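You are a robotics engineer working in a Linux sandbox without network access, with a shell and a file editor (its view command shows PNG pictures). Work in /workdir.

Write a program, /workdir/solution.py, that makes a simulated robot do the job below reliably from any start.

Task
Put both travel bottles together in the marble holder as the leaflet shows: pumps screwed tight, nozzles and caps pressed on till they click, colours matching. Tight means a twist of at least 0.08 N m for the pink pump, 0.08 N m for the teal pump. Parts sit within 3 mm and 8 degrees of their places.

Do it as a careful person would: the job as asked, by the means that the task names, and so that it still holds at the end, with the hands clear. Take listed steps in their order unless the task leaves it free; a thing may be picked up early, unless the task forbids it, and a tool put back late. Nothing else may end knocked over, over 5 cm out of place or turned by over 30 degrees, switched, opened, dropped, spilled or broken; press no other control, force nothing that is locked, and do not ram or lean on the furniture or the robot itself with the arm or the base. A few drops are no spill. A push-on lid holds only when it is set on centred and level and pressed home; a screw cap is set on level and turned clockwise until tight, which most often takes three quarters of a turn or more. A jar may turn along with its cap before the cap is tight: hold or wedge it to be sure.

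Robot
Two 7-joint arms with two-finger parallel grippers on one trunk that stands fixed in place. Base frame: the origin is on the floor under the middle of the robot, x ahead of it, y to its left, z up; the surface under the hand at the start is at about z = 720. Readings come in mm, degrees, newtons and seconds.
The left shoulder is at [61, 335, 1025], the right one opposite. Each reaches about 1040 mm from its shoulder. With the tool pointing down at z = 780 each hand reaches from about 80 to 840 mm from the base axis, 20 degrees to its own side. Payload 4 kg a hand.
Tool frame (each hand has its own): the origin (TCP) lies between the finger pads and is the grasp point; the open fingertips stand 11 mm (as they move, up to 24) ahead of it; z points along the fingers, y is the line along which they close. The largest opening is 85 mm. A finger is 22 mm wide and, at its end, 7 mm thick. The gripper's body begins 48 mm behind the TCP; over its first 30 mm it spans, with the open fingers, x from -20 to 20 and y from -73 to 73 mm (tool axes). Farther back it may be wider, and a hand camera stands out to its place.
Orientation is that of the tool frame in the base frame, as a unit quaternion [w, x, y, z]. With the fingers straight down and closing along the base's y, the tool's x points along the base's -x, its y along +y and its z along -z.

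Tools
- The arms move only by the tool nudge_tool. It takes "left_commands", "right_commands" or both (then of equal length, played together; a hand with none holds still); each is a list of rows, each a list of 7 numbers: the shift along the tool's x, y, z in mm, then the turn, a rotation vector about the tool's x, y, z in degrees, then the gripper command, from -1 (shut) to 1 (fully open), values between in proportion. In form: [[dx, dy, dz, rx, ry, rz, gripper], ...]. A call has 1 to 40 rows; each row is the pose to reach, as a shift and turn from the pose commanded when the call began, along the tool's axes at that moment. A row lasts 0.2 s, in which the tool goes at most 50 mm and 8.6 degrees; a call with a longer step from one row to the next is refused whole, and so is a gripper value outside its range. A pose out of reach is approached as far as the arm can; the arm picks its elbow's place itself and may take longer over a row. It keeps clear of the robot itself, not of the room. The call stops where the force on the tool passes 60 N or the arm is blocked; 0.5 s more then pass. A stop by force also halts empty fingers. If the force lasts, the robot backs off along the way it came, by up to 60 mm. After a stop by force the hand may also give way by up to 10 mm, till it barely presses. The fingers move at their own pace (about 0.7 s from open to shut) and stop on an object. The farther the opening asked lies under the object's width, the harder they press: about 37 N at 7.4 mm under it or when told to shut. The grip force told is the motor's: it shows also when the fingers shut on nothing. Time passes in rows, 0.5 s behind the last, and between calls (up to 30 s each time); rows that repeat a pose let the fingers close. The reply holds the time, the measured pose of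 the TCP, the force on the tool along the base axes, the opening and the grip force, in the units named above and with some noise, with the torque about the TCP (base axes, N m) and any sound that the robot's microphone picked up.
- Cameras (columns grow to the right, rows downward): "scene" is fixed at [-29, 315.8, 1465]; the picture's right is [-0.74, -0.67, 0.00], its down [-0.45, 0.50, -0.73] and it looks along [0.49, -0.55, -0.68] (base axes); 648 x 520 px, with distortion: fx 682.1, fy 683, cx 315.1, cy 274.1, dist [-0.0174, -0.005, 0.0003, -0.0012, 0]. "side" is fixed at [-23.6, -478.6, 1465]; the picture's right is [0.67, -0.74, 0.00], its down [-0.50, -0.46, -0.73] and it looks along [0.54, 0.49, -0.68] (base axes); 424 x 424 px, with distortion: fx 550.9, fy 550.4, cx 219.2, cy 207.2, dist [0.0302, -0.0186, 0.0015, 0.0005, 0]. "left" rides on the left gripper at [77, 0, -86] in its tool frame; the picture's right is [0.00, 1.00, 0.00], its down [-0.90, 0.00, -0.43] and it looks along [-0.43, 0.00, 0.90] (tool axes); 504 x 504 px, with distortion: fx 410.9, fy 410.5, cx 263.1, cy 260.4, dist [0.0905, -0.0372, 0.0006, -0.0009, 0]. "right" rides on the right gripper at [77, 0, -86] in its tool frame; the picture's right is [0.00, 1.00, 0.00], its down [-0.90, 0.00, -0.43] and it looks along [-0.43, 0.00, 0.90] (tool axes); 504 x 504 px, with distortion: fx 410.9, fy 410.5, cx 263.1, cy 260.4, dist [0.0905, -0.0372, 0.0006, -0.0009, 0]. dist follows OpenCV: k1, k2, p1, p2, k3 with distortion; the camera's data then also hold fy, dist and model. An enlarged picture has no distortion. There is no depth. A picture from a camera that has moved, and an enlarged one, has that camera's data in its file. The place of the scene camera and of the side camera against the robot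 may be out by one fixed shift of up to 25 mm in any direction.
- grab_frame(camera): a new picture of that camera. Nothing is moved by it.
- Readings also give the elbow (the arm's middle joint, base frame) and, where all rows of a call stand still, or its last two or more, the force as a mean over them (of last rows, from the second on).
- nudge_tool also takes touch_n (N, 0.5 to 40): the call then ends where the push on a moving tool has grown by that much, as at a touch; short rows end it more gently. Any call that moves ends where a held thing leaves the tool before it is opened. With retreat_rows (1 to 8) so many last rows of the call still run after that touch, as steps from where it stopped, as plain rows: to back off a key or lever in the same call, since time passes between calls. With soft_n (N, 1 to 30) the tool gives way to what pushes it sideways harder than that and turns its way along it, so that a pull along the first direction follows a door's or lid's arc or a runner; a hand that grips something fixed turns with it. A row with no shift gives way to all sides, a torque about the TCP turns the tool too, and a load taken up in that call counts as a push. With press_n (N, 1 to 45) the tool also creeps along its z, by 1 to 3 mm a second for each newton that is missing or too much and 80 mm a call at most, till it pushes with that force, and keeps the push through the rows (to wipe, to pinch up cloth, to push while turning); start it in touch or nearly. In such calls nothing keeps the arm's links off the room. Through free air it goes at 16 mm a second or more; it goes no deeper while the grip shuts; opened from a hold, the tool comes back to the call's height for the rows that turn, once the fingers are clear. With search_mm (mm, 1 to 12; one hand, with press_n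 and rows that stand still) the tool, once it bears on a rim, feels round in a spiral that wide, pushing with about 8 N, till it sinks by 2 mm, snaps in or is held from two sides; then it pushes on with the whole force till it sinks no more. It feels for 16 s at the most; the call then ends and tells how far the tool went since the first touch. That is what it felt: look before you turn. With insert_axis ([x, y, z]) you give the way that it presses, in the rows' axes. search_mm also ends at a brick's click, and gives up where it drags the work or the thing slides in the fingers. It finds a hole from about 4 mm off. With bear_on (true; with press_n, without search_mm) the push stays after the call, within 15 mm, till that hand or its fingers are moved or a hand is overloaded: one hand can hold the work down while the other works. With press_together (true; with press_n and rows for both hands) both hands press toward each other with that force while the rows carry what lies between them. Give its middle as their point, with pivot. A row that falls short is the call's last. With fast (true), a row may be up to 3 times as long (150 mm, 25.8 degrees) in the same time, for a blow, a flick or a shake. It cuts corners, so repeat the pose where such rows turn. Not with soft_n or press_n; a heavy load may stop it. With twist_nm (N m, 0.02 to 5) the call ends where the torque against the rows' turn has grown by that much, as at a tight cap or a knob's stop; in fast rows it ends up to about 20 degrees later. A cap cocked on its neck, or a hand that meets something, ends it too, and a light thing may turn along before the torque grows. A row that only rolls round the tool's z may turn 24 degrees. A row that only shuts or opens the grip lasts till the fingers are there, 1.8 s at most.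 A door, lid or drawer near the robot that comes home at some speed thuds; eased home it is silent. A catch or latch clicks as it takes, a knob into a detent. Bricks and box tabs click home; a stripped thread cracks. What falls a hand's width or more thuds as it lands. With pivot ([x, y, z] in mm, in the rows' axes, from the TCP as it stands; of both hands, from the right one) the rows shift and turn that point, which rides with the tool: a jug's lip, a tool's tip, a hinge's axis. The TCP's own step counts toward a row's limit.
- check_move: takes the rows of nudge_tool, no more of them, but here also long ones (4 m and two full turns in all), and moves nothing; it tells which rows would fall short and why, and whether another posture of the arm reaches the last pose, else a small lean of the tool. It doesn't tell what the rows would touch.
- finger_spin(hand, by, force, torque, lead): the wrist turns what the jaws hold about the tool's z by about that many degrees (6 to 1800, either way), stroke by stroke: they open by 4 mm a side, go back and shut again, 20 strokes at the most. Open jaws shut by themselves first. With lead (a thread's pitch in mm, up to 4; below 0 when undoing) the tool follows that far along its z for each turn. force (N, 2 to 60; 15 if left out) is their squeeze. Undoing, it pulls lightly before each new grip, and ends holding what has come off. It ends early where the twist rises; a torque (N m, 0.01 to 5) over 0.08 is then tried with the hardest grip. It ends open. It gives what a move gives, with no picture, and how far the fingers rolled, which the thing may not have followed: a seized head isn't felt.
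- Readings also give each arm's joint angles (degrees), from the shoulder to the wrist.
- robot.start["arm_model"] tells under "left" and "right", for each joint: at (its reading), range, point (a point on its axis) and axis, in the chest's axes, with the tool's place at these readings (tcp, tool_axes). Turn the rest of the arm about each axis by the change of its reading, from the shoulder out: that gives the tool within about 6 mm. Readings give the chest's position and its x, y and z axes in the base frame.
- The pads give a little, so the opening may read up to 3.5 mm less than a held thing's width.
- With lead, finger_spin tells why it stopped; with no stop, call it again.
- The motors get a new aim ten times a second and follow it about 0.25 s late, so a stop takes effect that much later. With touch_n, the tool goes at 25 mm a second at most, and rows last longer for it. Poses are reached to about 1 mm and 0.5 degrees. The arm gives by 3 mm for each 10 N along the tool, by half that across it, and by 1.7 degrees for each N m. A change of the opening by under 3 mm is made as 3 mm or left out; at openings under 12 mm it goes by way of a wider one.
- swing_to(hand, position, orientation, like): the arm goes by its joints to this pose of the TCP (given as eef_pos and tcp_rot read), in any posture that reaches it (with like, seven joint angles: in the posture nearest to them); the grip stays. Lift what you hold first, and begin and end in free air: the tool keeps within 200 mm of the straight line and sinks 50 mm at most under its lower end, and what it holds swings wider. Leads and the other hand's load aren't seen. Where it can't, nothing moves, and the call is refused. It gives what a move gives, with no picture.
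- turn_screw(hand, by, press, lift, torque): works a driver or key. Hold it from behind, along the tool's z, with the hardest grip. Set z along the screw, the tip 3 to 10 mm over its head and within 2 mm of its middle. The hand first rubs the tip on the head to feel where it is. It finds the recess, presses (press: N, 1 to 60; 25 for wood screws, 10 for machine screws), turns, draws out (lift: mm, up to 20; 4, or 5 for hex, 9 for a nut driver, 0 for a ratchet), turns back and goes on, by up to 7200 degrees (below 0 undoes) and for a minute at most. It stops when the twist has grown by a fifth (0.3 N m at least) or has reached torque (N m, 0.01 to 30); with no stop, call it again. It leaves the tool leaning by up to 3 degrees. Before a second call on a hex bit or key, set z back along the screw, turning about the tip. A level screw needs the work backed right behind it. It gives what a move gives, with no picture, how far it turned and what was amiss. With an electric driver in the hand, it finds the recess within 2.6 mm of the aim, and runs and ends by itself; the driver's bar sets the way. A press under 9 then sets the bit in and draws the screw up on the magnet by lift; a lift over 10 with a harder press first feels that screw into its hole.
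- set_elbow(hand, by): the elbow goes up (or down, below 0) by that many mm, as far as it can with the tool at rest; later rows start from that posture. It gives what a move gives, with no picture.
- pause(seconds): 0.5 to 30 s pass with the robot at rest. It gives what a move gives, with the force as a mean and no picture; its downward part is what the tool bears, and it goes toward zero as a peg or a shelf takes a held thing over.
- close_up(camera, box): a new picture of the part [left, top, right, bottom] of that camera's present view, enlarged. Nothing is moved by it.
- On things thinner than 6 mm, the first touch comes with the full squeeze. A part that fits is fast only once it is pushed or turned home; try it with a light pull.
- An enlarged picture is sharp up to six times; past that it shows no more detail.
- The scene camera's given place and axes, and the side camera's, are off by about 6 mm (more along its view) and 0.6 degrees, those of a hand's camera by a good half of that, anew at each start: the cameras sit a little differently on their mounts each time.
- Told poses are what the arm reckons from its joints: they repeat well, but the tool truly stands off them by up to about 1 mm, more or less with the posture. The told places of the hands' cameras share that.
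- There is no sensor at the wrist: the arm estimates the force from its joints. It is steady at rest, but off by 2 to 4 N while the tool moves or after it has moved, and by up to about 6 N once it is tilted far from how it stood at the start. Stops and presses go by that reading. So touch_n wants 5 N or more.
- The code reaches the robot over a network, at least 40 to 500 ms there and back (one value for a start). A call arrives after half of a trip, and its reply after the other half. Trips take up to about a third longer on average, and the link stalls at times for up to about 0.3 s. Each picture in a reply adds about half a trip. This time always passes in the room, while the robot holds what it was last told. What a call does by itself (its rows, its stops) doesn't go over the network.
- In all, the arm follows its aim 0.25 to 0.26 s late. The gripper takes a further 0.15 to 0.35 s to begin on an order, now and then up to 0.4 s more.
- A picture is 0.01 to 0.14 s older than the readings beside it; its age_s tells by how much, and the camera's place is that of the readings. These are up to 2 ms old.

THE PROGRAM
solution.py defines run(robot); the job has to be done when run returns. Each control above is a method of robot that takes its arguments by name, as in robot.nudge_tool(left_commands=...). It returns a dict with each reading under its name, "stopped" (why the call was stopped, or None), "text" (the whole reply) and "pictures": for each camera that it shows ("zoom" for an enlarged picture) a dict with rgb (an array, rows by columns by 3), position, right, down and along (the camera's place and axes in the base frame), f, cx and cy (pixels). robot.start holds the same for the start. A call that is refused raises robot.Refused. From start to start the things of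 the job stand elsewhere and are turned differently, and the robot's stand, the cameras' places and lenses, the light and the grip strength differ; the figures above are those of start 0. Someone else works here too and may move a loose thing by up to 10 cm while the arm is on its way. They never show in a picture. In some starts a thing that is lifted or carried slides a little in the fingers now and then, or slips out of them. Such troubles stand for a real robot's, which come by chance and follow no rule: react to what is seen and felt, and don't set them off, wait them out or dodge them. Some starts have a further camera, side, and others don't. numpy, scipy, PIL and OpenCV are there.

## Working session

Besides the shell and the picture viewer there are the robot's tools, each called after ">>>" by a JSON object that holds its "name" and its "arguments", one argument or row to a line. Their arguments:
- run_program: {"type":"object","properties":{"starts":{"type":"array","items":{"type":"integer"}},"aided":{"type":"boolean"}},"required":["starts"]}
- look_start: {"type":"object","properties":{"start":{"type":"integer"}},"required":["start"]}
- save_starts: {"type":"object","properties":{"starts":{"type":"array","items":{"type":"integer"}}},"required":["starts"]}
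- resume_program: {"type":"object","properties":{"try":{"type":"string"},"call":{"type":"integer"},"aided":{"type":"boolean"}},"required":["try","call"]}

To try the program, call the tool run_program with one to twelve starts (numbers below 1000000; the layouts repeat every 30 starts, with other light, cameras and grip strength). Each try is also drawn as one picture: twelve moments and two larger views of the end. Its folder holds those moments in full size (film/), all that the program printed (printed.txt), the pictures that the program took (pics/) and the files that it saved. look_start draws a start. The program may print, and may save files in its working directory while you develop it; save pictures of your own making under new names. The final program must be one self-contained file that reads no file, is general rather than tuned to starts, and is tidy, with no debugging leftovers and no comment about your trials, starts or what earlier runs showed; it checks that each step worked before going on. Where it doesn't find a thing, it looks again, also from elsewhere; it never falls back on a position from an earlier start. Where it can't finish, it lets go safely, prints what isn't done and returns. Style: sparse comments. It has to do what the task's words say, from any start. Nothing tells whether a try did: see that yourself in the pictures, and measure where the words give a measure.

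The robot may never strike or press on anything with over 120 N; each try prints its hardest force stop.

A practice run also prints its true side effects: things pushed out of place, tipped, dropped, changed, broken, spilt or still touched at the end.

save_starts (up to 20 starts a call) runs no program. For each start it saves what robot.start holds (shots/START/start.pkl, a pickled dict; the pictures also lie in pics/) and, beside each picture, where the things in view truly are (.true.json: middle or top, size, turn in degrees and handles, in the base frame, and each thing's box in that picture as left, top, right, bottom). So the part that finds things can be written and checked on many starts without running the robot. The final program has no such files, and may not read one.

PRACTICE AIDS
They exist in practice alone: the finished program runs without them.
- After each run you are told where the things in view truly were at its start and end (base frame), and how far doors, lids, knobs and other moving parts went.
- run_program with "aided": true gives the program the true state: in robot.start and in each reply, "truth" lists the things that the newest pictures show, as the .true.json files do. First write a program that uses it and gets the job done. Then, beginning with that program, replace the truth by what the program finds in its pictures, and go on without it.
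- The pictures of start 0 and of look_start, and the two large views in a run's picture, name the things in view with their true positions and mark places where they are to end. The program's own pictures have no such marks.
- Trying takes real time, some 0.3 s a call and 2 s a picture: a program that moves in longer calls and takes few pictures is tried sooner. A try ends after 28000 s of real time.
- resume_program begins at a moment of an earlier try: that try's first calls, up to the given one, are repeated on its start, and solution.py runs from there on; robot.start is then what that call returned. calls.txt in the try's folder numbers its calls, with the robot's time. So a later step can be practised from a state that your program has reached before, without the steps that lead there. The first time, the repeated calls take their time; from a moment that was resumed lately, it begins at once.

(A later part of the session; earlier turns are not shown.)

```bash
cd /workdir && sed -n 1,430p src/d_job.py
```

```text
# ---------------------------------------------------------------- the job

Grasp = namedtuple("Grasp", "score hand pose opening grip")
TIGHT = .15
YAWS = range(0, 360, 15)
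BITE = {"bottle": -10.0, "pump": 6.5, "nozzle": 4.5, "cap": 5.0, "rest": -14.0}
FIRST_CONTACT = {"bottle": TABLE + 57, "pump": TABLE + 135, "nozzle": TABLE + 104, "cap": TABLE + 117}
RESTS_AT = {"bottle": SEATED["bottle"], "pump": PUMP_LOOSE, "nozzle": TABLE + 103, "cap": TABLE + 98}
SLACK = {"bottle": 9, "pump": 6, "nozzle": 3, "cap": 3}


def width(part):
    return 2 * part.shape.radius


def grip_on(part, tilt, pitch):
    """A grip that keeps the fingertips' lower corner just off the table."""
    bite = 6.5 if part.lying and part.kind != "nozzle" else BITE[part.kind]
    x, (sin, cos) = 0.0, (np.sin(np.radians(tilt)), np.cos(np.radians(tilt)))
    if tilt:
        x = np.sign(tilt) * min(0, (part.p[2] - TABLE - 2.2 - bite * cos) / abs(sin) - 11)
    return Grip(np.array([x, 0, fingertip(width(part)) - bite]), pitch)


class Job:
    def __init__(self, robot):
        self.hands = [Hand(robot, "left"), Hand(robot, "right")]
        self.things, self.placed, self.done, self.footprint = {}, set(), set(), []
        self.clutter = self.fixed = None

    @property
    def holder(self):
        return self.things["marble", "holder"]

    def stack(self, colour):
        return [self.things[colour, kind] for kind in PARTS if (colour, kind) in self.placed]

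    def use(self, hand):
        self.give_way(hand)
        if not hand.lens.calibrated:
            self.calibrate(hand)

    def give_way(self, hand):
        for other in self.hands:
            if other is not hand or other.twisted and not other.part:
                other.park()

    # ------------------------------------------------------------ looking

    def survey(self):
        views, pairs = [], []
        self.things = {key: t for key, t in self.things.items() if key in self.placed}
        for hand in self.hands:
            self.give_way(hand)
            ys = [30, 120, 210] if hand.side == "left" else [-90, -180, -270, -360]
            for x, tilt in ((680, 28), (530, 22), (380, 15)):
                row = []
                for y in ys:
                    pose = Pose(np.array([x, y, TABLE + 400]), 180, tilt)
                    hand.travel(pose.moved(-pose.R @ CAMERA))
                    row.append(hand.look())
                    row[-1].learn_white()
                views += row
                pairs += zip(row, row[1:])
                ys.reverse()
        self.clutter = Clutter(pairs)
        self.update(views, 7)
        if not self.things:
            raise Trouble("nothing of the job is in sight")
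        self.clutter.forget(self.things.values())
        self.fixed = self.clutter.surface()
        self.footprint += [t.p[:2] for t in self.things.values()]

    def update(self, views, tolerance):
        """Takes over the places of the things that these views show; gives their keys."""
        stacks = [t.p[:2] for t in map(self.things.get, self.placed)]
        found = find(views, tolerance, lambda p: self.clutter.in_front(p) and
                     all(norm(p[:2] - s) > 21 for s in stacks))
        found = {key: t for key, t in found.items() if key not in self.placed and not self.is_held(key)}
        for key, thing in found.items():
            if key[1] == "holder" and key in self.things:
                self.shift_holder(thing, 0, 0)
            else:
                self.things[key] = thing
        return set(found)

    def is_held(self, key):
        return any(h.part is not None and (h.part.colour, h.part.kind) == key for h in self.hands)

    def shift_holder(self, first, turn, shift):
        """Sets the holder, with all that is in it, to a turn and shift from a pose."""
        change, origin = turned(first.yaw + turn - self.holder.yaw), self.holder.p
        for thing in [self.holder] + self.stack("pink") + self.stack("teal"):
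            thing.R, thing.p = change @ thing.R, first.p + shift + change @ (thing.p - origin)

    def viewpoint(self, hand, point, yaw, angle, height=0):
        """The easiest pose from which the hand sees a point, tilted outward if it lies far."""
        points = self.obstacles(point, ())
        poses = [Pose(UP * (hand.cruise(tilt) + height), yaw, tilt).sighting(point, angle) for tilt in (0, 20, 35)]
        return next((p for p in poses if hand.ease(p) > 3 and clearance(p, OPEN, points) > 10), None)

    def look_round(self, hand, point, count, stations=((16, 110),), tolerance=4):
        """Looks at a place from several sides and takes over what is there."""
        azimuth, views = bearing(point - hand.shoulder), []
        turns = np.linspace(60, 300, count)
        for i, turn in enumerate(turns if hand.pose.yaw < azimuth + 180 else turns[::-1]):
            pose = self.viewpoint(hand, point, azimuth + turn, *stations[i % len(stations)])
            if pose:
                hand.travel(pose)
                views.append(hand.look())
        return views, self.update(views, tolerance)

    def calibrate(self, hand):
        """Finds the camera's true mounting from views of the parts with the wrist turned all round."""
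        parts = [t for t in self.things.values() if t.kind in PARTS]
        middle = hand.shoulder + unit(np.mean([t.p for t in parts], 0) - hand.shoulder) * 560
        hand.set_opening(OPEN)
        for part in sorted(parts, key=lambda t: norm(t.p - middle) + 60 * (t.kind != "bottle"))[:3]:
            views, found = self.look_round(hand, part.p, 6, ((10, 10), (28, 100), (28, 10), (10, 100)), 9)
            things = [self.things[key] for key in found if key[1] != "rest"]
            things = sorted((t for t in things if sum(v.shows(t.p, 30) for v in views) > 3),
                            key=lambda t: norm(t.p - part.p))[:4]
            if things:
                settle(views, things, hand.lens, (10, 5, 2.5, 1.2, .7))
                if max(np.median([agreement([v], t) for v in views]) for t in things) > .7:
                    hand.lens.calibrated = True
                    return
            hand.lens.error = np.zeros(6)
        raise Trouble(f"the {hand.side} camera could not be calibrated")

    def search(self, key, near=None):
        """Finds a thing that isn't where it was: first near that place, then all over the table."""
        if near is not None:
            hand = min(self.hands, key=lambda h: (not h.lens.calibrated) * 150 + norm(near - h.shoulder))
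            self.use(hand)
            hand.set_opening(OPEN)
            if key in self.look_round(hand, near, 4)[1]:
                return
        known = dict(self.things)
        self.survey()
        found = key in self.things
        self.things = {**known, **self.things}
        if not found:
            raise Trouble(f"the {' '.join(key)} is not in sight")

    def recheck(self, hand, part, size):
        """Refines a loose thing's place from where the hand is; tells whether it is still there."""
        view = hand.look(part.p, size)
        trial = part.at(part.R, part.p)
        settle([view], [trial], gates=(8, 4, 2, 1, .7))
        if agreement([view], trial) < .55:
            return False
        part.R, part.p = trial.R, trial.p
        near = [t for key, t in self.things.items() if t is not part and key not in self.placed
                and t.kind != "holder" and view.shows(t.p, 0)]
        for thing in near if size > 100 else ():
            trial = thing.at(thing.R, thing.p)
            settle([view], [trial])
            if agreement([view], trial, within=1.2) > .4:
                thing.R, thing.p = trial.R, trial.p
        return True

    def check_holder(self, views, colour):
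        """Refines the holder's place and that of one bottle in it; tells whether they are still there."""
        first, stack = self.holder.at(self.holder.R, self.holder.p), self.stack(colour)
        things = [self.holder] + self.stack("pink") + self.stack("teal")
        before, results = poses_of(things), []
        for turn, gates in (0, (3, 1.5, .8)), (0, (14, 7, 3, 1.5, .8)), (-8, (5, 3, 1.5, .8)):
            shift = (first.R - turned(turn) @ first.R) @ POCKET[colour]
            fit(views, things, [10, 10, 10], lambda x: self.shift_holder(first, turn + x[2], shift + [*x[:2], 0]), gates)
            start = poses_of(stack)

            def change(x):
                for thing, R, p in start:
                    thing.R, thing.p = turned(x[2]) @ R, p + [x[0], x[1], 0]

            if stack:
                fit(views, stack, [2, 2, 3], change, (2.5, 1.2, .7))
            seen = {t: agreement(views, t, [u for u in things[1:] if u is not t])
                    for t in things if t.kind in ("holder", "bottle")}
            if seen[stack[0] if stack else self.holder] > .5:
                results.append((sum(seen.values()), poses_of(things)))
            restore(before)
        restore(max(results, key=lambda r: r[0])[1] if results else before)
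        return bool(results)

    def check_grip(self, hand, view):
        """Measures how the part sits in the fingers; most likely it can only have slid down."""
        (R, p), first = hand.measured(), hand.grip
        held = first.carrying(hand.part, R, p)
        axes = R.T @ turned(hand.pose.yaw)

        def change(x):
            hand.grip = Grip(first.offset + axes @ x[:3], first.pitch + x[3])
            now = hand.grip.carrying(held, R, p)
            held.R, held.p = now.R, now.p

        for spreads, gates in (([.01, .5, 3, .01], (3, 1.5, .7)), ([.01, .5, 8, .01], (12, 6, 3, 1.5, .7)),
                               ([5, .5, 8, 12], (16, 8, 4, 2, 1, .6))):
            fit([view], [held], spreads, change, gates)
            if agreement([view], held, within=.6) > .47:
                return
        hand.grip = first
        raise Trouble(f"the {held} is not in the fingers as it should be")

    def check_tube(self, hand, view):
        """Corrects the grip on a pump by where the end of its tube is seen."""
        R, p = hand.measured()
        pump, ahead = hand.grip.carrying(hand.part, R, p), turned(hand.pose.yaw)[:, 0]
        longer = view.tube_end(pump)
        if longer is not None:
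            rays = [(q - view.pose()[1]) for q in (pump.p, pump.place(-UP * pump.shape.foot))]
            to_collar, to_end = [ray / (ray @ ahead) for ray in rays]
            far = longer / (to_end[2] - .7 * to_collar[2])
            hand.grip = Grip(hand.grip.offset + .7 * far * to_collar @ R,
                             hand.grip.pitch - np.degrees(.3 * far / pump.shape.foot))

    def check_from_side(self, hand, view, stack):
        """A slanting view only tells whether the bottle is there, and its place across the view."""
        start, across = poses_of(stack), hand.pose.R[:, 1]

        def change(x):
            restore((thing, R, p + across * x[0] + UP * x[1]) for thing, R, p in start)

        shift = fit([view], stack, [2, 2], change, (4, 2, 1))
        seen = agreement([view], stack[0], stack[1:], 1.2) > .45 and norm(shift) < 4
        change([shift[0] * seen, 0])
        return seen

    def side_views(self, hand, part):
        hand.set_opening(OPEN)
        top, points = np.r_[part.p[:2], TABLE + 75], self.obstacles(part.p, ())
        options = []
        for yaw in YAWS:
            pose = Pose(UP * hand.cruise(0), yaw, 0.0).sighting(top, 40)
            poses = [pose.moved(pose.R[:, 1] * side) for side in (-25, 25)]
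            options.append((min(hand.ease(*poses), 3 * min(clearance(p, OPEN, points) for p in poses) - 30)
                            - abs(wrap(yaw - self.holder.yaw + 90, 180)) / 6
                            - abs(hand.wind(pose).yaw - hand.pose.yaw) / 25, yaw, poses))
        views = []
        for pose in max(options)[2]:
            hand.travel(pose)
            views.append(hand.look(top - UP * 5, 130))
        return views

    def inspect(self, hand, part):
        """Measures the newest part in the holder; gives how far it is off its axis, or None if it isn't seen."""
        views, stack, results = self.side_views(hand, part), self.stack(part.colour), []
        for z in sorted({RESTS_AT[part.kind], SEATED[part.kind]}, key=lambda z: abs(z - part.p[2])):
            part.R, part.p = turned(part.yaw), self.seat(part, z)
            if not self.check_holder(views, part.colour):
                continue
            R, p = part.R, part.p

            def change(x):
                part.R, part.p = spin([x[3], x[4], 0]) @ R, p + x[:3]

            if part is not stack[0]:
                fit(views, stack, [1.5, 1.5, 3, 3, 3], change, (3, 1.5, .7))
            seen = np.mean([agreement([v], part, stack[:-1], .6) for v in views])
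            results.append((seen, z, norm((part.p - self.seat(part, z))[:2]), part.R, part.p))
            if seen > .75:
                break
        if results and max(results)[0] > .5:
            _, _, off, part.R, part.p = max(results)
            return off

    def confirm(self, hand, part):
        """Inspects a part, from another side if need be; looks for it elsewhere if it isn't there."""
        key = part.colour, part.kind
        for _ in range(2):
            off = self.inspect(hand, part)
            if off is not None:
                return off
            hand.mishaps.append(hand.pose)
            self.find_holder(hand, part.colour)
        self.placed.discard(key)
        try:
            self.search(key, np.r_[part.p[:2], TABLE])
        except Trouble:
            self.placed.add(key)
            raise
        raise Trouble(f"the {part} was not in its place")

    def find_holder(self, hand, colour):
        views, found = self.look_round(hand, self.holder.p, 4)
        if not self.check_holder(views, colour) and ("marble", "holder") not in found:
            raise Trouble("the holder is not in sight")

    # ------------------------------------------------------------ planning

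    def obstacles(self, near, ignore):
        points = np.vstack([self.fixed] + [t.place(t.shape.skin) for key, t in self.things.items()
                                           if t not in ignore and not self.is_held(key)])
        return points[norm((points - near)[:, :2]) < 330]

    def seat(self, part, z):
        below = self.things[part.colour, "bottle"].p if part.kind != "bottle" else self.holder.place(POCKET[part.colour])
        return np.r_[below[:2], z]

    def grasps(self, part, hand, ignore=()):
        points, found = self.obstacles(part.p, (part, *ignore)), []
        if part.lying:
            ways = [(part.yaw, tilt, 90 - tilt) for tilt in (45, 35, 55, 20, 0, -20)]
            ways += [(part.yaw + 180, tilt, -90 - tilt) for tilt in (0, 20, 35, -20)]
        else:
            step = {"bottle": 90, "rest": 180}.get(part.kind, 15)
            ways = [(part.yaw + turn, tilt, -tilt) for turn in range(0, 360, step) for tilt in (0, 20, 35)]
        for yaw, tilt, pitch in ways:
            grip = grip_on(part, tilt, pitch)
            pose = grip.placing(part.p, yaw, tilt + pitch)
            ease = hand.ease(pose, pose.at_height(hand.cruise(tilt, part, grip)))
            for spare in (14, 8) if ease > 0 else ():
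                room = clearance(pose, width(part) + spare, points)
                if room > 1:
                    cost = abs(tilt - 45) / 2 if part.lying else abs(tilt) * 1.5
                    cost += (14 - spare) + abs(hand.wind(pose).yaw - hand.pose.yaw) / 40
                    found.append(Grasp(ease + 4 * min(room, 10) - cost, hand, pose, width(part) + spare, grip))
        return sorted(found, key=lambda g: -g.score)

    def seat_poses(self, hand, part, grip):
        """The ways in which a part held like this can be set in its place, as (score, yaw, hover)."""
        if abs(grip.pitch) > 62:
            return []
        point = self.seat(part, RESTS_AT[part.kind])
        points, found = self.obstacles(point, (part, *self.stack(part.colour))), []
        target, angle = self.holder.p if part.kind == "bottle" else self.seat(part, TABLE + 62), 11
        if part.kind == "pump":
            x, _, z = grip.carrying(part, np.eye(3), 0).place(-UP * part.shape.foot) - CAMERA
            angle = np.degrees(np.arctan2(-x, z))
        for yaw in self.holder.yaw + np.arange(0, 360, 90 if part.kind == "bottle" else 15):
            pose = grip.placing(point, yaw)
            hover = pose.at_height(hand.cruise(pose.tilt, part, grip) + 8).sighting(target, angle)
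            ease = hand.ease(pose, hover, pose.at_height(hover.p[2]))
            if ease > 0:
                room = min(clearance(p, width(part) + 14, points) for p in (pose, hover))
                if room > 4:
                    turn = abs(hand.wind(pose).yaw - hand.pose.yaw)
                    found.append((ease + 2 * min(room, 15) - turn / 30, yaw, hover))
        return sorted(found, key=lambda s: -s[0])

    def can_work(self, hand, part):
        point = self.seat(part, TABLE + 150)
        return hand.ease(Pose(point, bearing(point - hand.shoulder) + 180, 0.0)) > 8

    def direct_grasp(self, part, hands=None):
        """The best grasp from which the part can go straight to its place."""
        options = []
        for hand in hands or self.hands:
            seats = {}
            for grasp in self.grasps(part, hand) if self.can_work(hand, part) else ():
                if part.lying and grasp.grip.pitch < 0:
                    continue
                if grasp.grip.pitch not in seats:
                    seats[grasp.grip.pitch] = self.seat_poses(hand, part, grasp.grip)
                if seats[grasp.grip.pitch]:
                    idle = 10 * (norm(hand.pose.p - hand.home) < 10) + 20 * (not hand.lens.calibrated)
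                    options.append(grasp._replace(score=grasp.score + seats[grasp.grip.pitch][0][0] - idle))
        return max(options, key=lambda g: g.score, default=None)

    def loose_grasp(self, part, hands=None, ignore=()):
        options = [g for hand in hands or self.hands for g in self.grasps(part, hand, ignore)[:1]]
        return max(options, key=lambda g: g.score - 20 * (not g.hand.lens.calibrated), default=None)

    def free_place(self, hand, part, grip, tilt, onward=True):
        """A pose for putting a part down in the open, from where it can go on to its place."""
        points = self.obstacles(self.holder.p, (part,))
        hull = cv2.convexHull(np.float32(self.footprint))
        grid = np.mgrid[200:850:15, -400:400:15].reshape(2, -1).T.astype(float)
        inside = np.array([cv2.pointPolygonTest(hull, tuple(q), True) for q in grid])
        everything = np.vstack([self.fixed] + [t.place(t.shape.skin) for t in self.things.values() if t is not part])
        around = cKDTree(everything[:, :2])
        room = around.query(grid)[0]
        merit = np.minimum(room, 65) + np.minimum(inside, 40) - norm(grid - (hand.pose.p + self.holder.p)[:2] / 2) / 8
        merit[(inside < -5) | (room < 30)] = -np.inf
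        z = TABLE + (part.shape.radius if abs(tilt) == 90 else part.shape.foot)
        best, tried = None, []
        for i in np.argsort(-merit):
            if merit[i] == -np.inf or len(tried) > 40 or best and len(tried) > 5:
                break
            if any(norm(grid[i] - q) < 35 for q in tried):
                continue
            tried.append(grid[i])
            points = self.obstacles(np.r_[grid[i], z], (part,))
            onward_score = {}
            for yaw in range(0, 360, 30):
                there, pose = part.at(turned(yaw, tilt), [*grid[i], z]), grip.placing(np.r_[grid[i], z], yaw, tilt)
                ease = hand.ease(pose, pose.at_height(hand.cruise(pose.tilt)))
                if (ease < 3 or clearance(pose, width(part) + 14, points) < 6
                        or around.query(there.place(part.shape.skin)[::5, :2])[0].min() < 10):
                    continue
                way = yaw if there.lying else yaw % 90 * (part.kind == "bottle")
                if way not in onward_score:
                    grasp = self.direct_grasp(there) if onward else None
                    onward_score[way] = grasp.score if grasp else -200 * onward
                score = ease / 2 + merit[i] + onward_score[way] - abs(hand.wind(pose).yaw - hand.pose.yaw) / 30
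                if onward_score[way] > -200 and (not best or score > best[0]):
                    best = score, pose
        if not best and onward:
            return self.free_place(hand, part, grip, tilt, False)
        if not best:
            raise Trouble(f"there is no free place for the {part}")
        return best[1]

    # ------------------------------------------------------------ handling

    def pick(self, part, grasp, choose):
        """Goes for a loose thing, looking again on the way, and takes hold of it."""
        hand = grasp.hand

        def look(size):
            if not self.recheck(hand, part, size + 60 * (part.kind in ("bottle", "pump", "rest"))):
                hand.rise()
                self.search((part.colour, part.kind), part.p)
                raise Trouble(f"the {part} has moved")

        above = grasp.pose.at_height(hand.cruise(grasp.pose.tilt))
        hand.travel(max((above.sighting(part.p, 20), above), key=lambda p: min(hand.ease(p), 5)))
        look(170)
        grasp = choose([hand])
        if not grasp:
            raise Trouble(f"the {part} can't be taken as planned")
        hand.travel(grasp.pose.at_height(hand.cruise(grasp.pose.tilt)))
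        hand.set_opening(grasp.opening)
        hand.reach(grasp.pose.moved(UP * 35), part)
        look(75)
        yaw = grasp.pose.yaw
        if part.lying or part.kind in ("bottle", "rest"):
            yaw += wrap(part.yaw - yaw, 90)
        pose = hand.wind(grasp.grip.placing(part.p, yaw, grasp.pose.tilt + grasp.grip.pitch))
```

```bash
cd /workdir && sed -n '431,$p' src/d_job.py
```

```text
        hand.move(pose.moved(UP * 33))
        hand.reach(pose, part)
        hand.set_opening(width(part) - 4.5)
        if abs(hand.read("grip_width") - width(part) + .5) > 2.2:
            raise Trouble(f"the fingers missed the {part}")
        R, p = hand.measured()
        hand.part, hand.grip = part, grasp.grip._replace(offset=(part.p - p) @ R * [1, 0, 1])
        part.hidden_below = -np.inf

    def release(self, hand):
        part = hand.part
        there = hand.grip.carrying(part, *hand.measured())
        part.R, part.p = there.R, there.p
        hand.part = hand.grip = None
        hand.set_opening(width(part) + 10)
        hand.move(hand.pose.moved(UP * 25), 12)
        hand.rise()

    def put_down(self, hand, onward=True):
        part, grip = hand.part, hand.grip
        tilt = 90 * np.round((grip.pitch + hand.pose.tilt) / 90)
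        if part.kind == "pump" and tilt == 0:
            tilt = 90
        pose = self.free_place(hand, part, grip, tilt, onward)
        hand.travel(pose.at_height(hand.cruise(pose.tilt)))
        pose = hand.wind(pose)
        hand.move(pose.moved(UP * 35), 25)
        hand.lower(pose.moved(-UP * 1), 6)
        self.release(hand)
        part.R = turned(pose.yaw, tilt)
        part.p[2] = TABLE + (part.shape.radius if part.lying else part.shape.foot)

    def make_room(self, part):
        """Moves aside what keeps the fingers from a part."""
        others = [t for key, t in self.things.items() if t is not part and key not in self.placed
                  and t.kind != "holder" and norm(t.p - part.p) < 130]
        blockers = [t for t in others if self.loose_grasp(part, ignore=[t])] or others
        for thing in sorted(blockers, key=lambda t: norm(t.p - part.p)):
            grasp = self.loose_grasp(thing)
            if not grasp:
                continue
            self.use(grasp.hand)
            self.pick(thing, grasp, lambda hands: self.loose_grasp(thing, hands))
            if thing.kind == "rest":
                return self.slide_rest(grasp.hand, part)
            return self.put_down(grasp.hand)
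        raise Trouble(f"there is no way to take the {part}")

    def slide_rest(self, hand, part):
        rest = hand.part
        skin_ = rest.place(rest.shape.skin)[:, :2]
        others = cKDTree(self.obstacles(rest.p, (rest,))[:, :2])
        blocked = cKDTree(part.place(part.shape.solids[0])[:, :2])
        shifts = [turned(yaw)[:, 0] * far for yaw in YAWS for far in (22, 32)]

        def merit(shift):
            scrape = min(others.query(skin_ + shift[:2] * s)[0].min() for s in (.5, 1))
            return min(blocked.query(skin_ + shift[:2])[0].min(), 30) + 5 * min(scrape, 5) - norm(shift) / 4

        shift = max(shifts, key=merit)
        hand.move(hand.pose.moved(UP * 2), 5)
        hand.move(hand.pose.moved(shift), 5)
        hand.lower(hand.pose.moved(-UP * 3), 6)
        self.release(hand)
        rest.R, rest.p[2] = turned(rest.yaw), TABLE + rest.shape.foot

    def fetch(self, key):
        """Takes a part so that it can go to its place, by way of a free spot if it must."""
        for _ in range(5):
            if key not in self.things:
                self.search(key)
            part = self.things[key]
            direct = self.direct_grasp(part)
            grasp = direct or self.loose_grasp(part)
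            if not grasp:
                self.make_room(part)
            elif not grasp.hand.lens.calibrated:
                self.use(grasp.hand)
            else:
                self.use(grasp.hand)
                choose = self.direct_grasp if direct else self.loose_grasp
                self.pick(part, grasp, lambda hands: choose(part, hands))
                if direct:
                    return grasp.hand
                self.put_down(grasp.hand)
        raise Trouble(f"the {' '.join(key)} could not be brought within reach")

    def set_on(self, hand):
        """Lines the held part up with its place and lowers it till it rests there."""
        part, looked = hand.part, False
        stack = self.stack(part.colour)
        for nudge in 0, 0, 1, -1:
            ways = self.seat_poses(hand, part, hand.grip)
            if not ways:
                raise Trouble(f"the {part} can't be set on as it is held")
            _, yaw, hover = ways[0]
            hand.travel(hover)
            view = hand.look()
            self.check_grip(hand, view)
            if stack and hover.tilt < -15:
                seen = self.check_from_side(hand, view, stack) or looked
            else:
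                seen = self.check_holder([view], part.colour)
            if not seen:
                self.find_holder(hand, part.colour)
                looked = True
                continue
            if part.kind == "pump":
                self.check_tube(hand, view)
            if part.kind == "bottle":
                yaw += wrap(self.holder.yaw - yaw, 90)
            shift = turned(yaw)[:, 0] * nudge * (3.5 if part.kind == "pump" else 1.2)
            above, pose = [hand.wind(hand.grip.placing(self.seat(part, z) + shift, yaw))
                           for z in (FIRST_CONTACT[part.kind] + 7, RESTS_AT[part.kind])]
            hand.move(pose.at_height(max(above.p[2] + 5, hand.cruise(pose.tilt))), 20)
            hand.move(above, 20)
            if hand.lower(pose.moved(-UP * 2.5), 7) < 2.5 + SLACK[part.kind]:
                return
            hand.rise()
        raise Trouble(f"the {part} would not go into its place")

    def push_home(self, hand):
        """Presses harder and harder till a click is heard."""
        hand.heard = ""
        for force in (22, 33, 45):
            hand.press(force)
            if hand.heard:
                return True
        return False

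    def above(self, hand, part, point, opening):
        """The handiest pose with the fingers straight down at a point over a bottle."""
        points = self.obstacles(part.p, self.stack(part.colour))
        return hand.wind(max((Pose(point, yaw, 0.0) for yaw in YAWS), key=lambda p: hand.ease(p) +
                             clearance(p, opening, points) - abs(hand.wind(p).yaw - hand.pose.yaw) / 30))

    def hold_on_top(self, hand, part, middle, bite):
        """Puts the open fingers round the part on a bottle."""
        point = middle + UP * (fingertip(width(part)) - bite)
        pose = self.above(hand, part, point, width(part) + 14)
        hand.travel(pose.at_height(hand.cruise(0)))
        hand.set_opening(width(part) + 14)
        hand.reach(pose, part)

    def screw(self, hand, pump):
        """Runs the pump down its thread and tightens it; tells whether it resisted enough."""
        self.hold_on_top(hand, pump, self.seat(pump, min(pump.p[2], PUMP_LOOSE)), 3.5)
        seated = SEATED["pump"] + fingertip(width(pump)) - 3.5
        for _ in range(3):
            left = hand.pose.p[2] - seated
            if left < 1:
                break
            reply = hand.call("finger_spin", hand=hand.side, by=720 if left > 6.8 else 360, force=15,
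                              torque=.15 if left > 3.5 else .08, lead=3)
            hand.reckon()
            hand.opening = width(pump) + 12
            if reply.get("stopped"):
                break
        tight = any(self.tighten(hand, pump) for _ in range(5))
        hand.rise()
        pump.p[2] = SEATED["pump"]
        return tight

    def tighten(self, hand, pump):
        """One hard twist with the holder pressed to the table; the torque is read as it drops on letting go."""
        pose = self.above(hand, pump, self.seat(pump, SEATED["pump"] + fingertip(width(pump)) - 2.5), width(pump) + 12)
        hand.move(pose.moved(UP * 12))
        hand.reach(pose, pump)
        hand.set_opening(0)
        turns = [0, 0, 0, *range(3, 31, 3), 30, 30]
        hand.send([[0, 0, 0, 0, 0, turn] for turn in turns], press_n=13, twist_nm=.7)
        torque = hand.read("moment")[2]
        hand.set_opening(width(pump) + 12)
        hand.reckon()
        return abs(torque - hand.read("moment")[2]) > TIGHT

    def press_from_above(self, hand, part):
        pose = self.above(hand, part, part.p + UP * (part.shape.foot + fingertip(0)), 0)
        hand.travel(pose.at_height(hand.cruise(0) + 15))
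        hand.set_opening(0)
        hand.lower(pose.moved(-UP * 3), 6)
        clicked = self.push_home(hand)
        hand.rise()
        return clicked

    def mount(self, key):
        kind, fast = key[1], False
        tops = [t.place(t.shape.skin)[:, 2].max() for t in self.things.values()]
        for hand in self.hands:
            hand.skyline = np.clip(max(tops) + 15, TABLE + 95, SKYLINE)
        if key not in self.placed:
            hand = self.fetch(key)
            self.set_on(hand)
            if kind in ("nozzle", "cap") and abs(hand.pose.tilt) < 8:
                hand.set_opening(0)
                fast = self.push_home(hand)
            self.placed.add(key)
            self.release(hand)
        part = self.things[key]
        part.hidden_below = TABLE + 25
        hand = min(self.hands, key=lambda h: (not self.can_work(h, part), norm(h.pose.p - h.home) < 10))
        self.use(hand)
        for _ in range(4):
            off = self.confirm(hand, part)
            high = part.p[2] - SEATED[kind]
            if part.lean > 9 or off > 3.5 or part.p[2] > RESTS_AT[kind] + SLACK[kind]:
                self.take_off(hand, part)
                raise Trouble(f"the {part} sat askew")
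            if kind == "bottle" or fast and high < 1.5:
                part.R, part.p = turned(part.yaw), part.p if kind == "bottle" else self.seat(part, SEATED[kind])
                self.done.add(key)
                return
            fast = self.screw(hand, part) if kind == "pump" else self.press_from_above(hand, part) or high < 1
        raise Trouble(f"the {part} would not go home")

    def take_off(self, hand, part):
        self.hold_on_top(hand, part, part.p, BITE[part.kind])
        hand.set_opening(width(part) - 4.5)
        if hand.read("grip_width") > width(part) - 3:
            self.placed.discard((part.colour, part.kind))
            R, p = hand.measured()
            hand.part, hand.grip = part, Grip((part.p - p) @ R * [1, 0, 1], 0.0)
            hand.rise()

    def recover(self):
        """Leaves the hands empty and above everything."""
        for hand in self.hands:
            if hand.part and hand.read("grip_width") > width(hand.part) - 3:
                try:
                    self.put_down(hand, False)
                except Trouble:
                    pass
            part, hand.part, hand.grip = hand.part, None, None
            if hand.pose.p[2] < hand.cruise(hand.pose.tilt) - 3:
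                hand.set_opening(max(hand.opening, float(hand.read("grip_width")) + 8))
            hand.rise()
            if part:
                self.search((part.colour, part.kind), np.r_[hand.pose.p[:2], TABLE])

    def attempt(self, step, *arguments, tries=5):
        for _ in range(tries):
            try:
                step(*arguments)
                return True
            except Trouble as trouble:
                print(f"Retrying: {trouble}")
                try:
                    self.recover()
                except Trouble as trouble:
                    print(f"Retrying: {trouble}")
        return False

    def begin(self):
        for hand in self.hands:
            hand.lift_elbow()
        self.survey()
        if ("marble", "holder") not in self.things:
            raise Trouble("the holder is not in sight")

    def run(self):
        steps = [(colour, kind) for kind in PARTS for colour in COLOURS]
        if self.attempt(self.begin, tries=3):
            given_up = set()
            for key in steps:
                if key[0] not in given_up and not self.attempt(self.mount, key):
                    given_up.add(key[0])
        for hand in self.hands:
            self.attempt(hand.park, tries=2)
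        left = [" ".join(key) for key in steps if key not in self.done]
        print("Not done: " + ", ".join(left) if left else "Both bottles are put together.")


def run(robot):
    Job(robot).run()
```

```bash
cd /workdir && cat build.sh dev/lg.sh && ./build.sh && cat dev/debug.py && ls
```

```text
#!/bin/bash
cd /workdir; cat src/a_shapes.py src/b_vision.py src/c_arm.py src/d_job.py > solution.py
[ "$1" = final ] || cat dev/debug.py >> solution.py
python -c "import ast;ast.parse(open('/workdir/solution.py').read())" && wc -l solution.py
#!/bin/bash
# lg.sh run [from-call] [lines]  : log without plain moves
f=/workdir/runs/$1/log.txt
if [ -n "$2" ]; then awk -v n="#$2" 'found||$2==n{found=1;print}' $f | grep -v " pic$" | head -${3:-60} | sed 's/, /,/g; s/stopped in row/row/; s/the force on the tool changed by as much as was asked/TOUCH/' | cut -c1-${4:-200}
else grep -v "^ *\. " $f | sed 's/, /,/g' | cut -c1-170; fi
1575 solution.py


# ======== dev only
import pickle, functools, time, sys
_log=open('log.txt','w'); _rec=open('rec.pkl','wb'); _depth=[0]; _n=[0]; _truth={}
def L(*a):
    print(' '*_depth[0]+' '.join(str(x) for x in a),file=_log,flush=True)
def F(x):
    if isinstance(x,Thing): return f'<{x} {np.round(x.p,1).tolist()} y{x.yaw:.0f} l{x.lean:.1f}>'
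    if isinstance(x,Hand): return x.side
    if isinstance(x,Pose): return f'P({np.round(x.p,1).tolist()},{x.yaw:.0f},{x.tilt:.0f})'
    if isinstance(x,Grip): return f'Grip({np.round(x.offset,1).tolist()},{x.pitch:.1f})'
    if isinstance(x,Grasp): return f'G({x.score:.0f},{x.hand.side},{F(x.pose)},{x.opening:.0f})'
    if isinstance(x,View): return 'V'
    if isinstance(x,np.ndarray): return str(np.round(x,1).tolist())
    if isinstance(x,(float,np.floating)): return f'{x:.2f}'
    if isinstance(x,(list,tuple,set)): return '['+','.join(F(y) for y in x)+']'
    if callable(x): return ''
    return str(x)
def _wrap(cls,name,after=None):
    f=getattr(cls,name)
    @functools.wraps(f)
    def g(self,*a,**k):
        L(f'{name}',*[F(x) for x in a]); _depth[0]+=1
        try:
            r=f(self,*a,**k)
            ex=after(self,*a) if after else ''
            if r is not None or ex: L('->',F(r) if r is not None else '',ex)
            return r
        except Trouble as t:
            if not getattr(t,'seen',0): L('!!',t); t.seen=1
            raise
        finally: _depth[0]-=1
    setattr(cls,name,g)
for _name,_after in dict(survey=lambda s:' '.join(F(t) for t in s.things.values()),search=None,pick=lambda s,p,g,c:F(g.hand.grip),put_down=None,make_room=None,slide_rest=None,set_on=None,push_home=None,screw=None,confirm=None,tighten=None,press_from_above=None,mount=None,take_off=None,recover=None,find_holder=None,update=None,
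    calibrate=lambda s,h:F(h.lens.error[:3])+str(np.round(h.lens.error[3:],2)),recheck=lambda s,h,p,z:F(p),check_holder=lambda s,v,c:F(s.holder)+F(s.stack(c)[:1]),
    check_grip=lambda s,h,v:F(h.grip),check_tube=lambda s,h,v:F(h.grip),check_from_side=lambda s,h,v,k:F(k[0]),inspect=lambda s,h,p:F(p)).items():
    if hasattr(Job,_name): _wrap(Job,_name,_after)
_agree=agreement
def agreement(views,thing,*a,**k):
    r=_agree(views,thing,*a,**k); _pend.append(f'{thing.colour[0]}{thing.kind[:3]}:{r:.2f}'.replace('0.','.')); return r
_pend=[]
_L=L
def L(*a):
    if _pend: a=a+('| agree',*_pend); _pend.clear()
    _L(*a)
class _Robot:
    def __init__(s,r): s.r=r; s.start=r.start; s.Refused=r.Refused; s.dump('start',{},r.start)
    def dump(s,name,k,r):
        pickle.dump((name,k,{a:b for a,b in r.items() if a!='text'}),_rec); _rec.flush()
    def __getattr__(s,name):
        def f(**k):
            r=getattr(s.r,name)(**k); _n[0]+=1; s.dump(name,k,r)
            h=k.get('hand') or k.get('camera') or ('left' if 'left_commands' in k else 'right')
            ex={a:str(b)[:110] for a,b in r.items() if b is not None and not a.startswith(('left_','right_','chest','text','truth','pictures','right joints','left joints','stopped in')) and a!='t'}
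            o={a:b for a,b in k.items() if 'commands' not in a and a not in('hand','camera')}
            if name in('grab_frame','close_up'): _L(f'. #{_n[0]} pic')
            else: _L(f'. #{_n[0]}',name if name!='nudge_tool' else '',h[0],o or '',r.get('t'),r.get(h+'_eef_pos'),'F',r.get(h+'_force'),'Mz',r.get(h+'_moment')[2],'w',r.get(h+'_grip_width'),'J',[round(x) for x in r.get(h+'_joint angles')],ex or '')
            return r
        return f
def run(robot):
    t=time.time(); job=Job(_Robot(robot)); job.run(); L('end',f'{time.time()-t:.0f}s')
build.sh
dev
pics
runs
shots
solution.py
src
start0
```

>>> {"name": "run_program", "arguments": {
  "starts": [3,6,10,11]
}}

```text
start 3: the program ran to its end; ended at 1107 s after 543 calls; force stops 0; side effects: none; picture: runs/018_start3/film.png
truly, at the start (base frame, mm): marble bottle holder middle [493.0, 129.0, 734.0], turned 178.0 degrees; pink travel bottle middle [419.0, 25.0, 755.0], turned -21.0 degrees; teal travel bottle middle [606.0, -78.0, 755.0], turned -27.0 degrees; pink pump middle [371.0, 70.0, 734.0], turned -63.0 degrees; pink nozzle middle [527.0, -193.0, 727.0], turned -68.0 degrees; pink bottle cap middle [400.0, 222.0, 733.0], turned -135.0 degrees; teal pump middle [329.0, -115.0, 734.0], turned -119.0 degrees; teal nozzle middle [580.0, -20.0, 727.0], turned 69.0 degrees; teal bottle cap middle [342.0, 173.0, 733.0], turned 101.0 degrees; opal globe middle [506.0, -247.0, 741.0], turned -180.0 degrees; opal globe middle [579.0, -247.0, 741.0], turned -180.0 degrees; opal globe middle [433.0, -247.0, 741.0], turned -180.0 degrees; vanity mirror middle [508.0, -415.0, 738.0], turned -90.0 degrees; pump rest middle [518.0, -90.0, 749.0], turned -90.0 degrees; leaflet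 middle [767.0, -415.0, 853.0], turned -90.0 degrees; leaflet middle [777.0, 48.0, 853.0], turned -88.0 degrees
truly, at the end (base frame, mm): marble bottle holder middle [494.0, 135.0, 734.0], turned 172.0 degrees; pink travel bottle middle [534.0, 129.0, 762.0], turned -8.0 degrees; teal travel bottle middle [480.0, 23.0, 737.0], turned 150.0 degrees; pink pump middle [534.0, 129.0, 777.0], turned -8.0 degrees; pink nozzle middle [534.0, 129.0, 816.0], turned -18.0 degrees; pink bottle cap middle [534.0, 129.0, 816.0], turned 67.0 degrees; teal pump middle [329.0, -115.0, 734.0], turned -119.0 degrees; teal nozzle middle [580.0, -20.0, 727.0], turned 69.0 degrees; teal bottle cap middle [342.0, 173.0, 733.0], turned 101.0 degrees; led module middle [348.0, -488.0, 735.0], turned -180.0 degrees; led module middle [348.0, -441.0, 735.0], turned -180.0 degrees; led module middle [348.0, -394.0, 735.0], turned -180.0 degrees; led module middle [348.0, -347.0, 735.0], turned -180.0 degrees; led module middle [348.0, -300.0, 735.0], turned -180.0 degrees; vanity mirror middle [508.0, -415.0, 738.0], turned -90.0 degrees; opal globe middle [433.0, -247.0, 741.0], turned -180.0 degrees
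Retrying: the teal bottle slipped out of the fingers
Retrying: the teal bottle could not be brought within reach
Retrying: the teal bottle could not be brought within reach
Retrying: the teal bottle slipped out of the fingers
Retrying: the teal bottle could not be brought within reach
Not done: teal bottle, teal pump, teal nozzle, teal cap

start 6: the program ran to its end; ended at 870 s after 389 calls; force stops 0; side effects: none; picture: runs/018_start6/film.png
truly, at the start (base frame, mm): marble bottle holder middle [580.0, 26.0, 734.0], turned -61.0 degrees; pink travel bottle middle [434.0, -60.0, 755.0], turned -151.0 degrees; teal travel bottle middle [524.0, -209.0, 755.0], turned -25.0 degrees; pink pump middle [494.0, 134.0, 734.0], turned 4.0 degrees; pink nozzle middle [675.0, 20.0, 727.0], turned -76.0 degrees; pink bottle cap middle [448.0, -209.0, 733.0], turned 117.0 degrees; teal pump middle [722.0, -134.0, 734.0], turned -44.0 degrees; teal nozzle middle [714.0, -215.0, 727.0], turned -31.0 degrees; teal bottle cap middle [584.0, 174.0, 733.0], turned -11.0 degrees; opal globe middle [533.0, -297.0, 741.0], turned -180.0 degrees; led module middle [448.0, -350.0, 735.0], turned -180.0 degrees; opal globe middle [606.0, -297.0, 741.0], turned -180.0 degrees; led module middle [448.0, -397.0, 735.0], turned -180.0 degrees; pump rest middle [618.0, -140.0, 749.0], turned -90.0 degrees; led module middle [448.0, -444.0, 735.0], turned -180.0 degrees; opal globe middle [679.0, -297.0, 741.0], turned -180.0 degrees
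truly, at the end (base frame, mm): marble bottle holder middle [577.0, 27.0, 734.0], turned -77.0 degrees; pink travel bottle middle [569.0, 66.0, 763.0], turned -168.0 degrees; teal travel bottle middle [586.0, -12.0, 762.0], turned -78.0 degrees; pink pump middle [569.0, 66.0, 777.0], turned -18.0 degrees; pink nozzle middle [569.0, 66.0, 816.0], turned -78.0 degrees; pink bottle cap middle [569.0, 66.0, 816.0], turned 123.0 degrees; teal pump middle [586.0, -12.0, 777.0], turned 103.0 degrees; teal nozzle middle [586.0, -12.0, 816.0], turned -28.0 degrees; teal bottle cap middle [586.0, -12.0, 816.0], turned -7.0 degrees; led module middle [448.0, -491.0, 735.0], turned -180.0 degrees; led module middle [448.0, -444.0, 735.0], turned -180.0 degrees; led module middle [448.0, -538.0, 735.0], turned -180.0 degrees; led module middle [448.0, -397.0, 735.0], turned -180.0 degrees; led module middle [448.0, -350.0, 735.0], turned -180.0 degrees; opal globe middle [533.0, -297.0, 741.0], turned -180.0 degrees
Retrying: the left hand did not get there: out of reach
Both bottles are put together.

start 10: the program ran to its end; ended at 900 s after 425 calls; force stops 0; side effects: none; picture: runs/018_start10/film.png
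truly, at the start (base frame, mm): marble bottle holder middle [489.0, -60.0, 734.0], turned -94.0 degrees; pink travel bottle middle [359.0, 23.0, 755.0], turned -136.0 degrees; teal travel bottle middle [323.0, -37.0, 755.0], turned -5.0 degrees; pink pump middle [374.0, -222.0, 734.0], turned 54.0 degrees; pink nozzle middle [301.0, 142.0, 727.0], turned 18.0 degrees; pink bottle cap middle [319.0, 96.0, 733.0], turned 142.0 degrees; teal pump middle [576.0, -46.0, 734.0], turned 56.0 degrees; teal nozzle middle [578.0, -91.0, 727.0], turned -9.0 degrees; teal bottle cap middle [420.0, 78.0, 733.0], turned 120.0 degrees; pump rest middle [518.0, -190.0, 749.0], turned -90.0 degrees; opal globe middle [506.0, -347.0, 741.0], turned 180.0 degrees; opal globe middle [433.0, -347.0, 741.0], turned 180.0 degrees; opal globe middle [579.0, -347.0, 741.0], turned 180.0 degrees; led module middle [348.0, -400.0, 735.0], turned 180.0 degrees; leaflet middle [750.0, -62.0, 853.0], turned -92.0 degrees; led module middle [348.0, -447.0, 735.0], turned 180.0 degrees
truly, at the end (base frame, mm): marble bottle holder middle [491.0, -59.0, 734.0], turned -96.0 degrees; pink travel bottle middle [495.0, -20.0, 763.0], turned -96.0 degrees; teal travel bottle middle [487.0, -99.0, 763.0], turned -6.0 degrees; pink pump middle [495.0, -20.0, 777.0], turned -112.0 degrees; pink nozzle middle [495.0, -20.0, 816.0], turned 23.0 degrees; pink bottle cap middle [495.0, -20.0, 816.0], turned 139.0 degrees; teal pump middle [487.0, -99.0, 777.0], turned -121.0 degrees; teal nozzle middle [487.0, -99.0, 816.0], turned -10.0 degrees; teal bottle cap middle [487.0, -99.0, 816.0], turned 99.0 degrees; led module middle [348.0, -494.0, 735.0], turned 180.0 degrees; led module middle [348.0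, -447.0, 735.0], turned 180.0 degrees; led module middle [348.0, -541.0, 735.0], turned 180.0 degrees; led module middle [348.0, -400.0, 735.0], turned 180.0 degrees; led module middle [348.0, -588.0, 735.0], turned 180.0 degrees; opal globe middle [433.0, -347.0, 741.0], turned 180.0 degrees; vanity mirror middle [508.0, -515.0, 738.0], turned -90.0 degrees
Retrying: the teal pump has moved
Retrying: the right hand did not get there: out of reach
Both bottles are put together.

start 11: the program ran to its end; ended at 838 s after 336 calls; force stops 0; side effects: none; picture: runs/018_start11/film.png
truly, at the start (base frame, mm): marble bottle holder middle [425.0, 30.0, 734.0], turned 87.0 degrees; pink travel bottle middle [636.0, -156.0, 755.0], turned 107.0 degrees; teal travel bottle middle [308.0, 48.0, 755.0], turned -120.0 degrees; pink pump middle [298.0, -155.0, 734.0], turned -75.0 degrees; pink nozzle middle [529.0, -40.0, 727.0], turned 82.0 degrees; pink bottle cap middle [370.0, 140.0, 733.0], turned -162.0 degrees; teal pump middle [563.0, 3.0, 734.0], turned -122.0 degrees; teal nozzle middle [428.0, -152.0, 727.0], turned 36.0 degrees; teal bottle cap middle [506.0, 130.0, 733.0], turned -76.0 degrees; pump rest middle [518.0, -140.0, 749.0], turned -90.0 degrees; opal globe middle [506.0, -297.0, 741.0], turned -180.0 degrees; opal globe middle [433.0, -297.0, 741.0], turned -180.0 degrees; opal globe middle [579.0, -297.0, 741.0], turned -180.0 degrees; led module middle [348.0, -350.0, 735.0], turned -180.0 degrees; led module middle [348.0, -397.0, 735.0], turned -180.0 degrees; vanity mirror middle [508.0, -465.0, 738.0], turned -90.0 degrees
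truly, at the end (base frame, mm): marble bottle holder middle [426.0, 30.0, 734.0], turned 87.0 degrees; pink travel bottle middle [424.0, -10.0, 762.0], turned 87.0 degrees; teal travel bottle middle [428.0, 70.0, 762.0], turned -93.0 degrees; pink pump middle [424.0, -10.0, 777.0], turned 127.0 degrees; pink nozzle middle [424.0, -10.0, 816.0], turned 74.0 degrees; pink bottle cap middle [424.0, -10.0, 816.0], turned -160.0 degrees; teal pump middle [428.0, 70.0, 777.0], turned -108.0 degrees; teal nozzle middle [428.0, 70.0, 816.0], turned 34.0 degrees; teal bottle cap middle [428.0, 70.0, 816.0], turned -77.0 degrees; led module middle [348.0, -491.0, 735.0], turned -180.0 degrees; led module middle [348.0, -444.0, 735.0], turned -180.0 degrees; led module middle [348.0, -538.0, 735.0], turned -180.0 degrees; led module middle [348.0, -397.0, 735.0], turned -180.0 degrees; led module middle [348.0, -350.0, 735.0], turned -180.0 degrees; vanity mirror middle [508.0, -465.0, 738.0], turned -90.0 degrees; opal globe middle [433.0, -297.0, 741.0], turned -180.0 degrees
Both bottles are put together.
```

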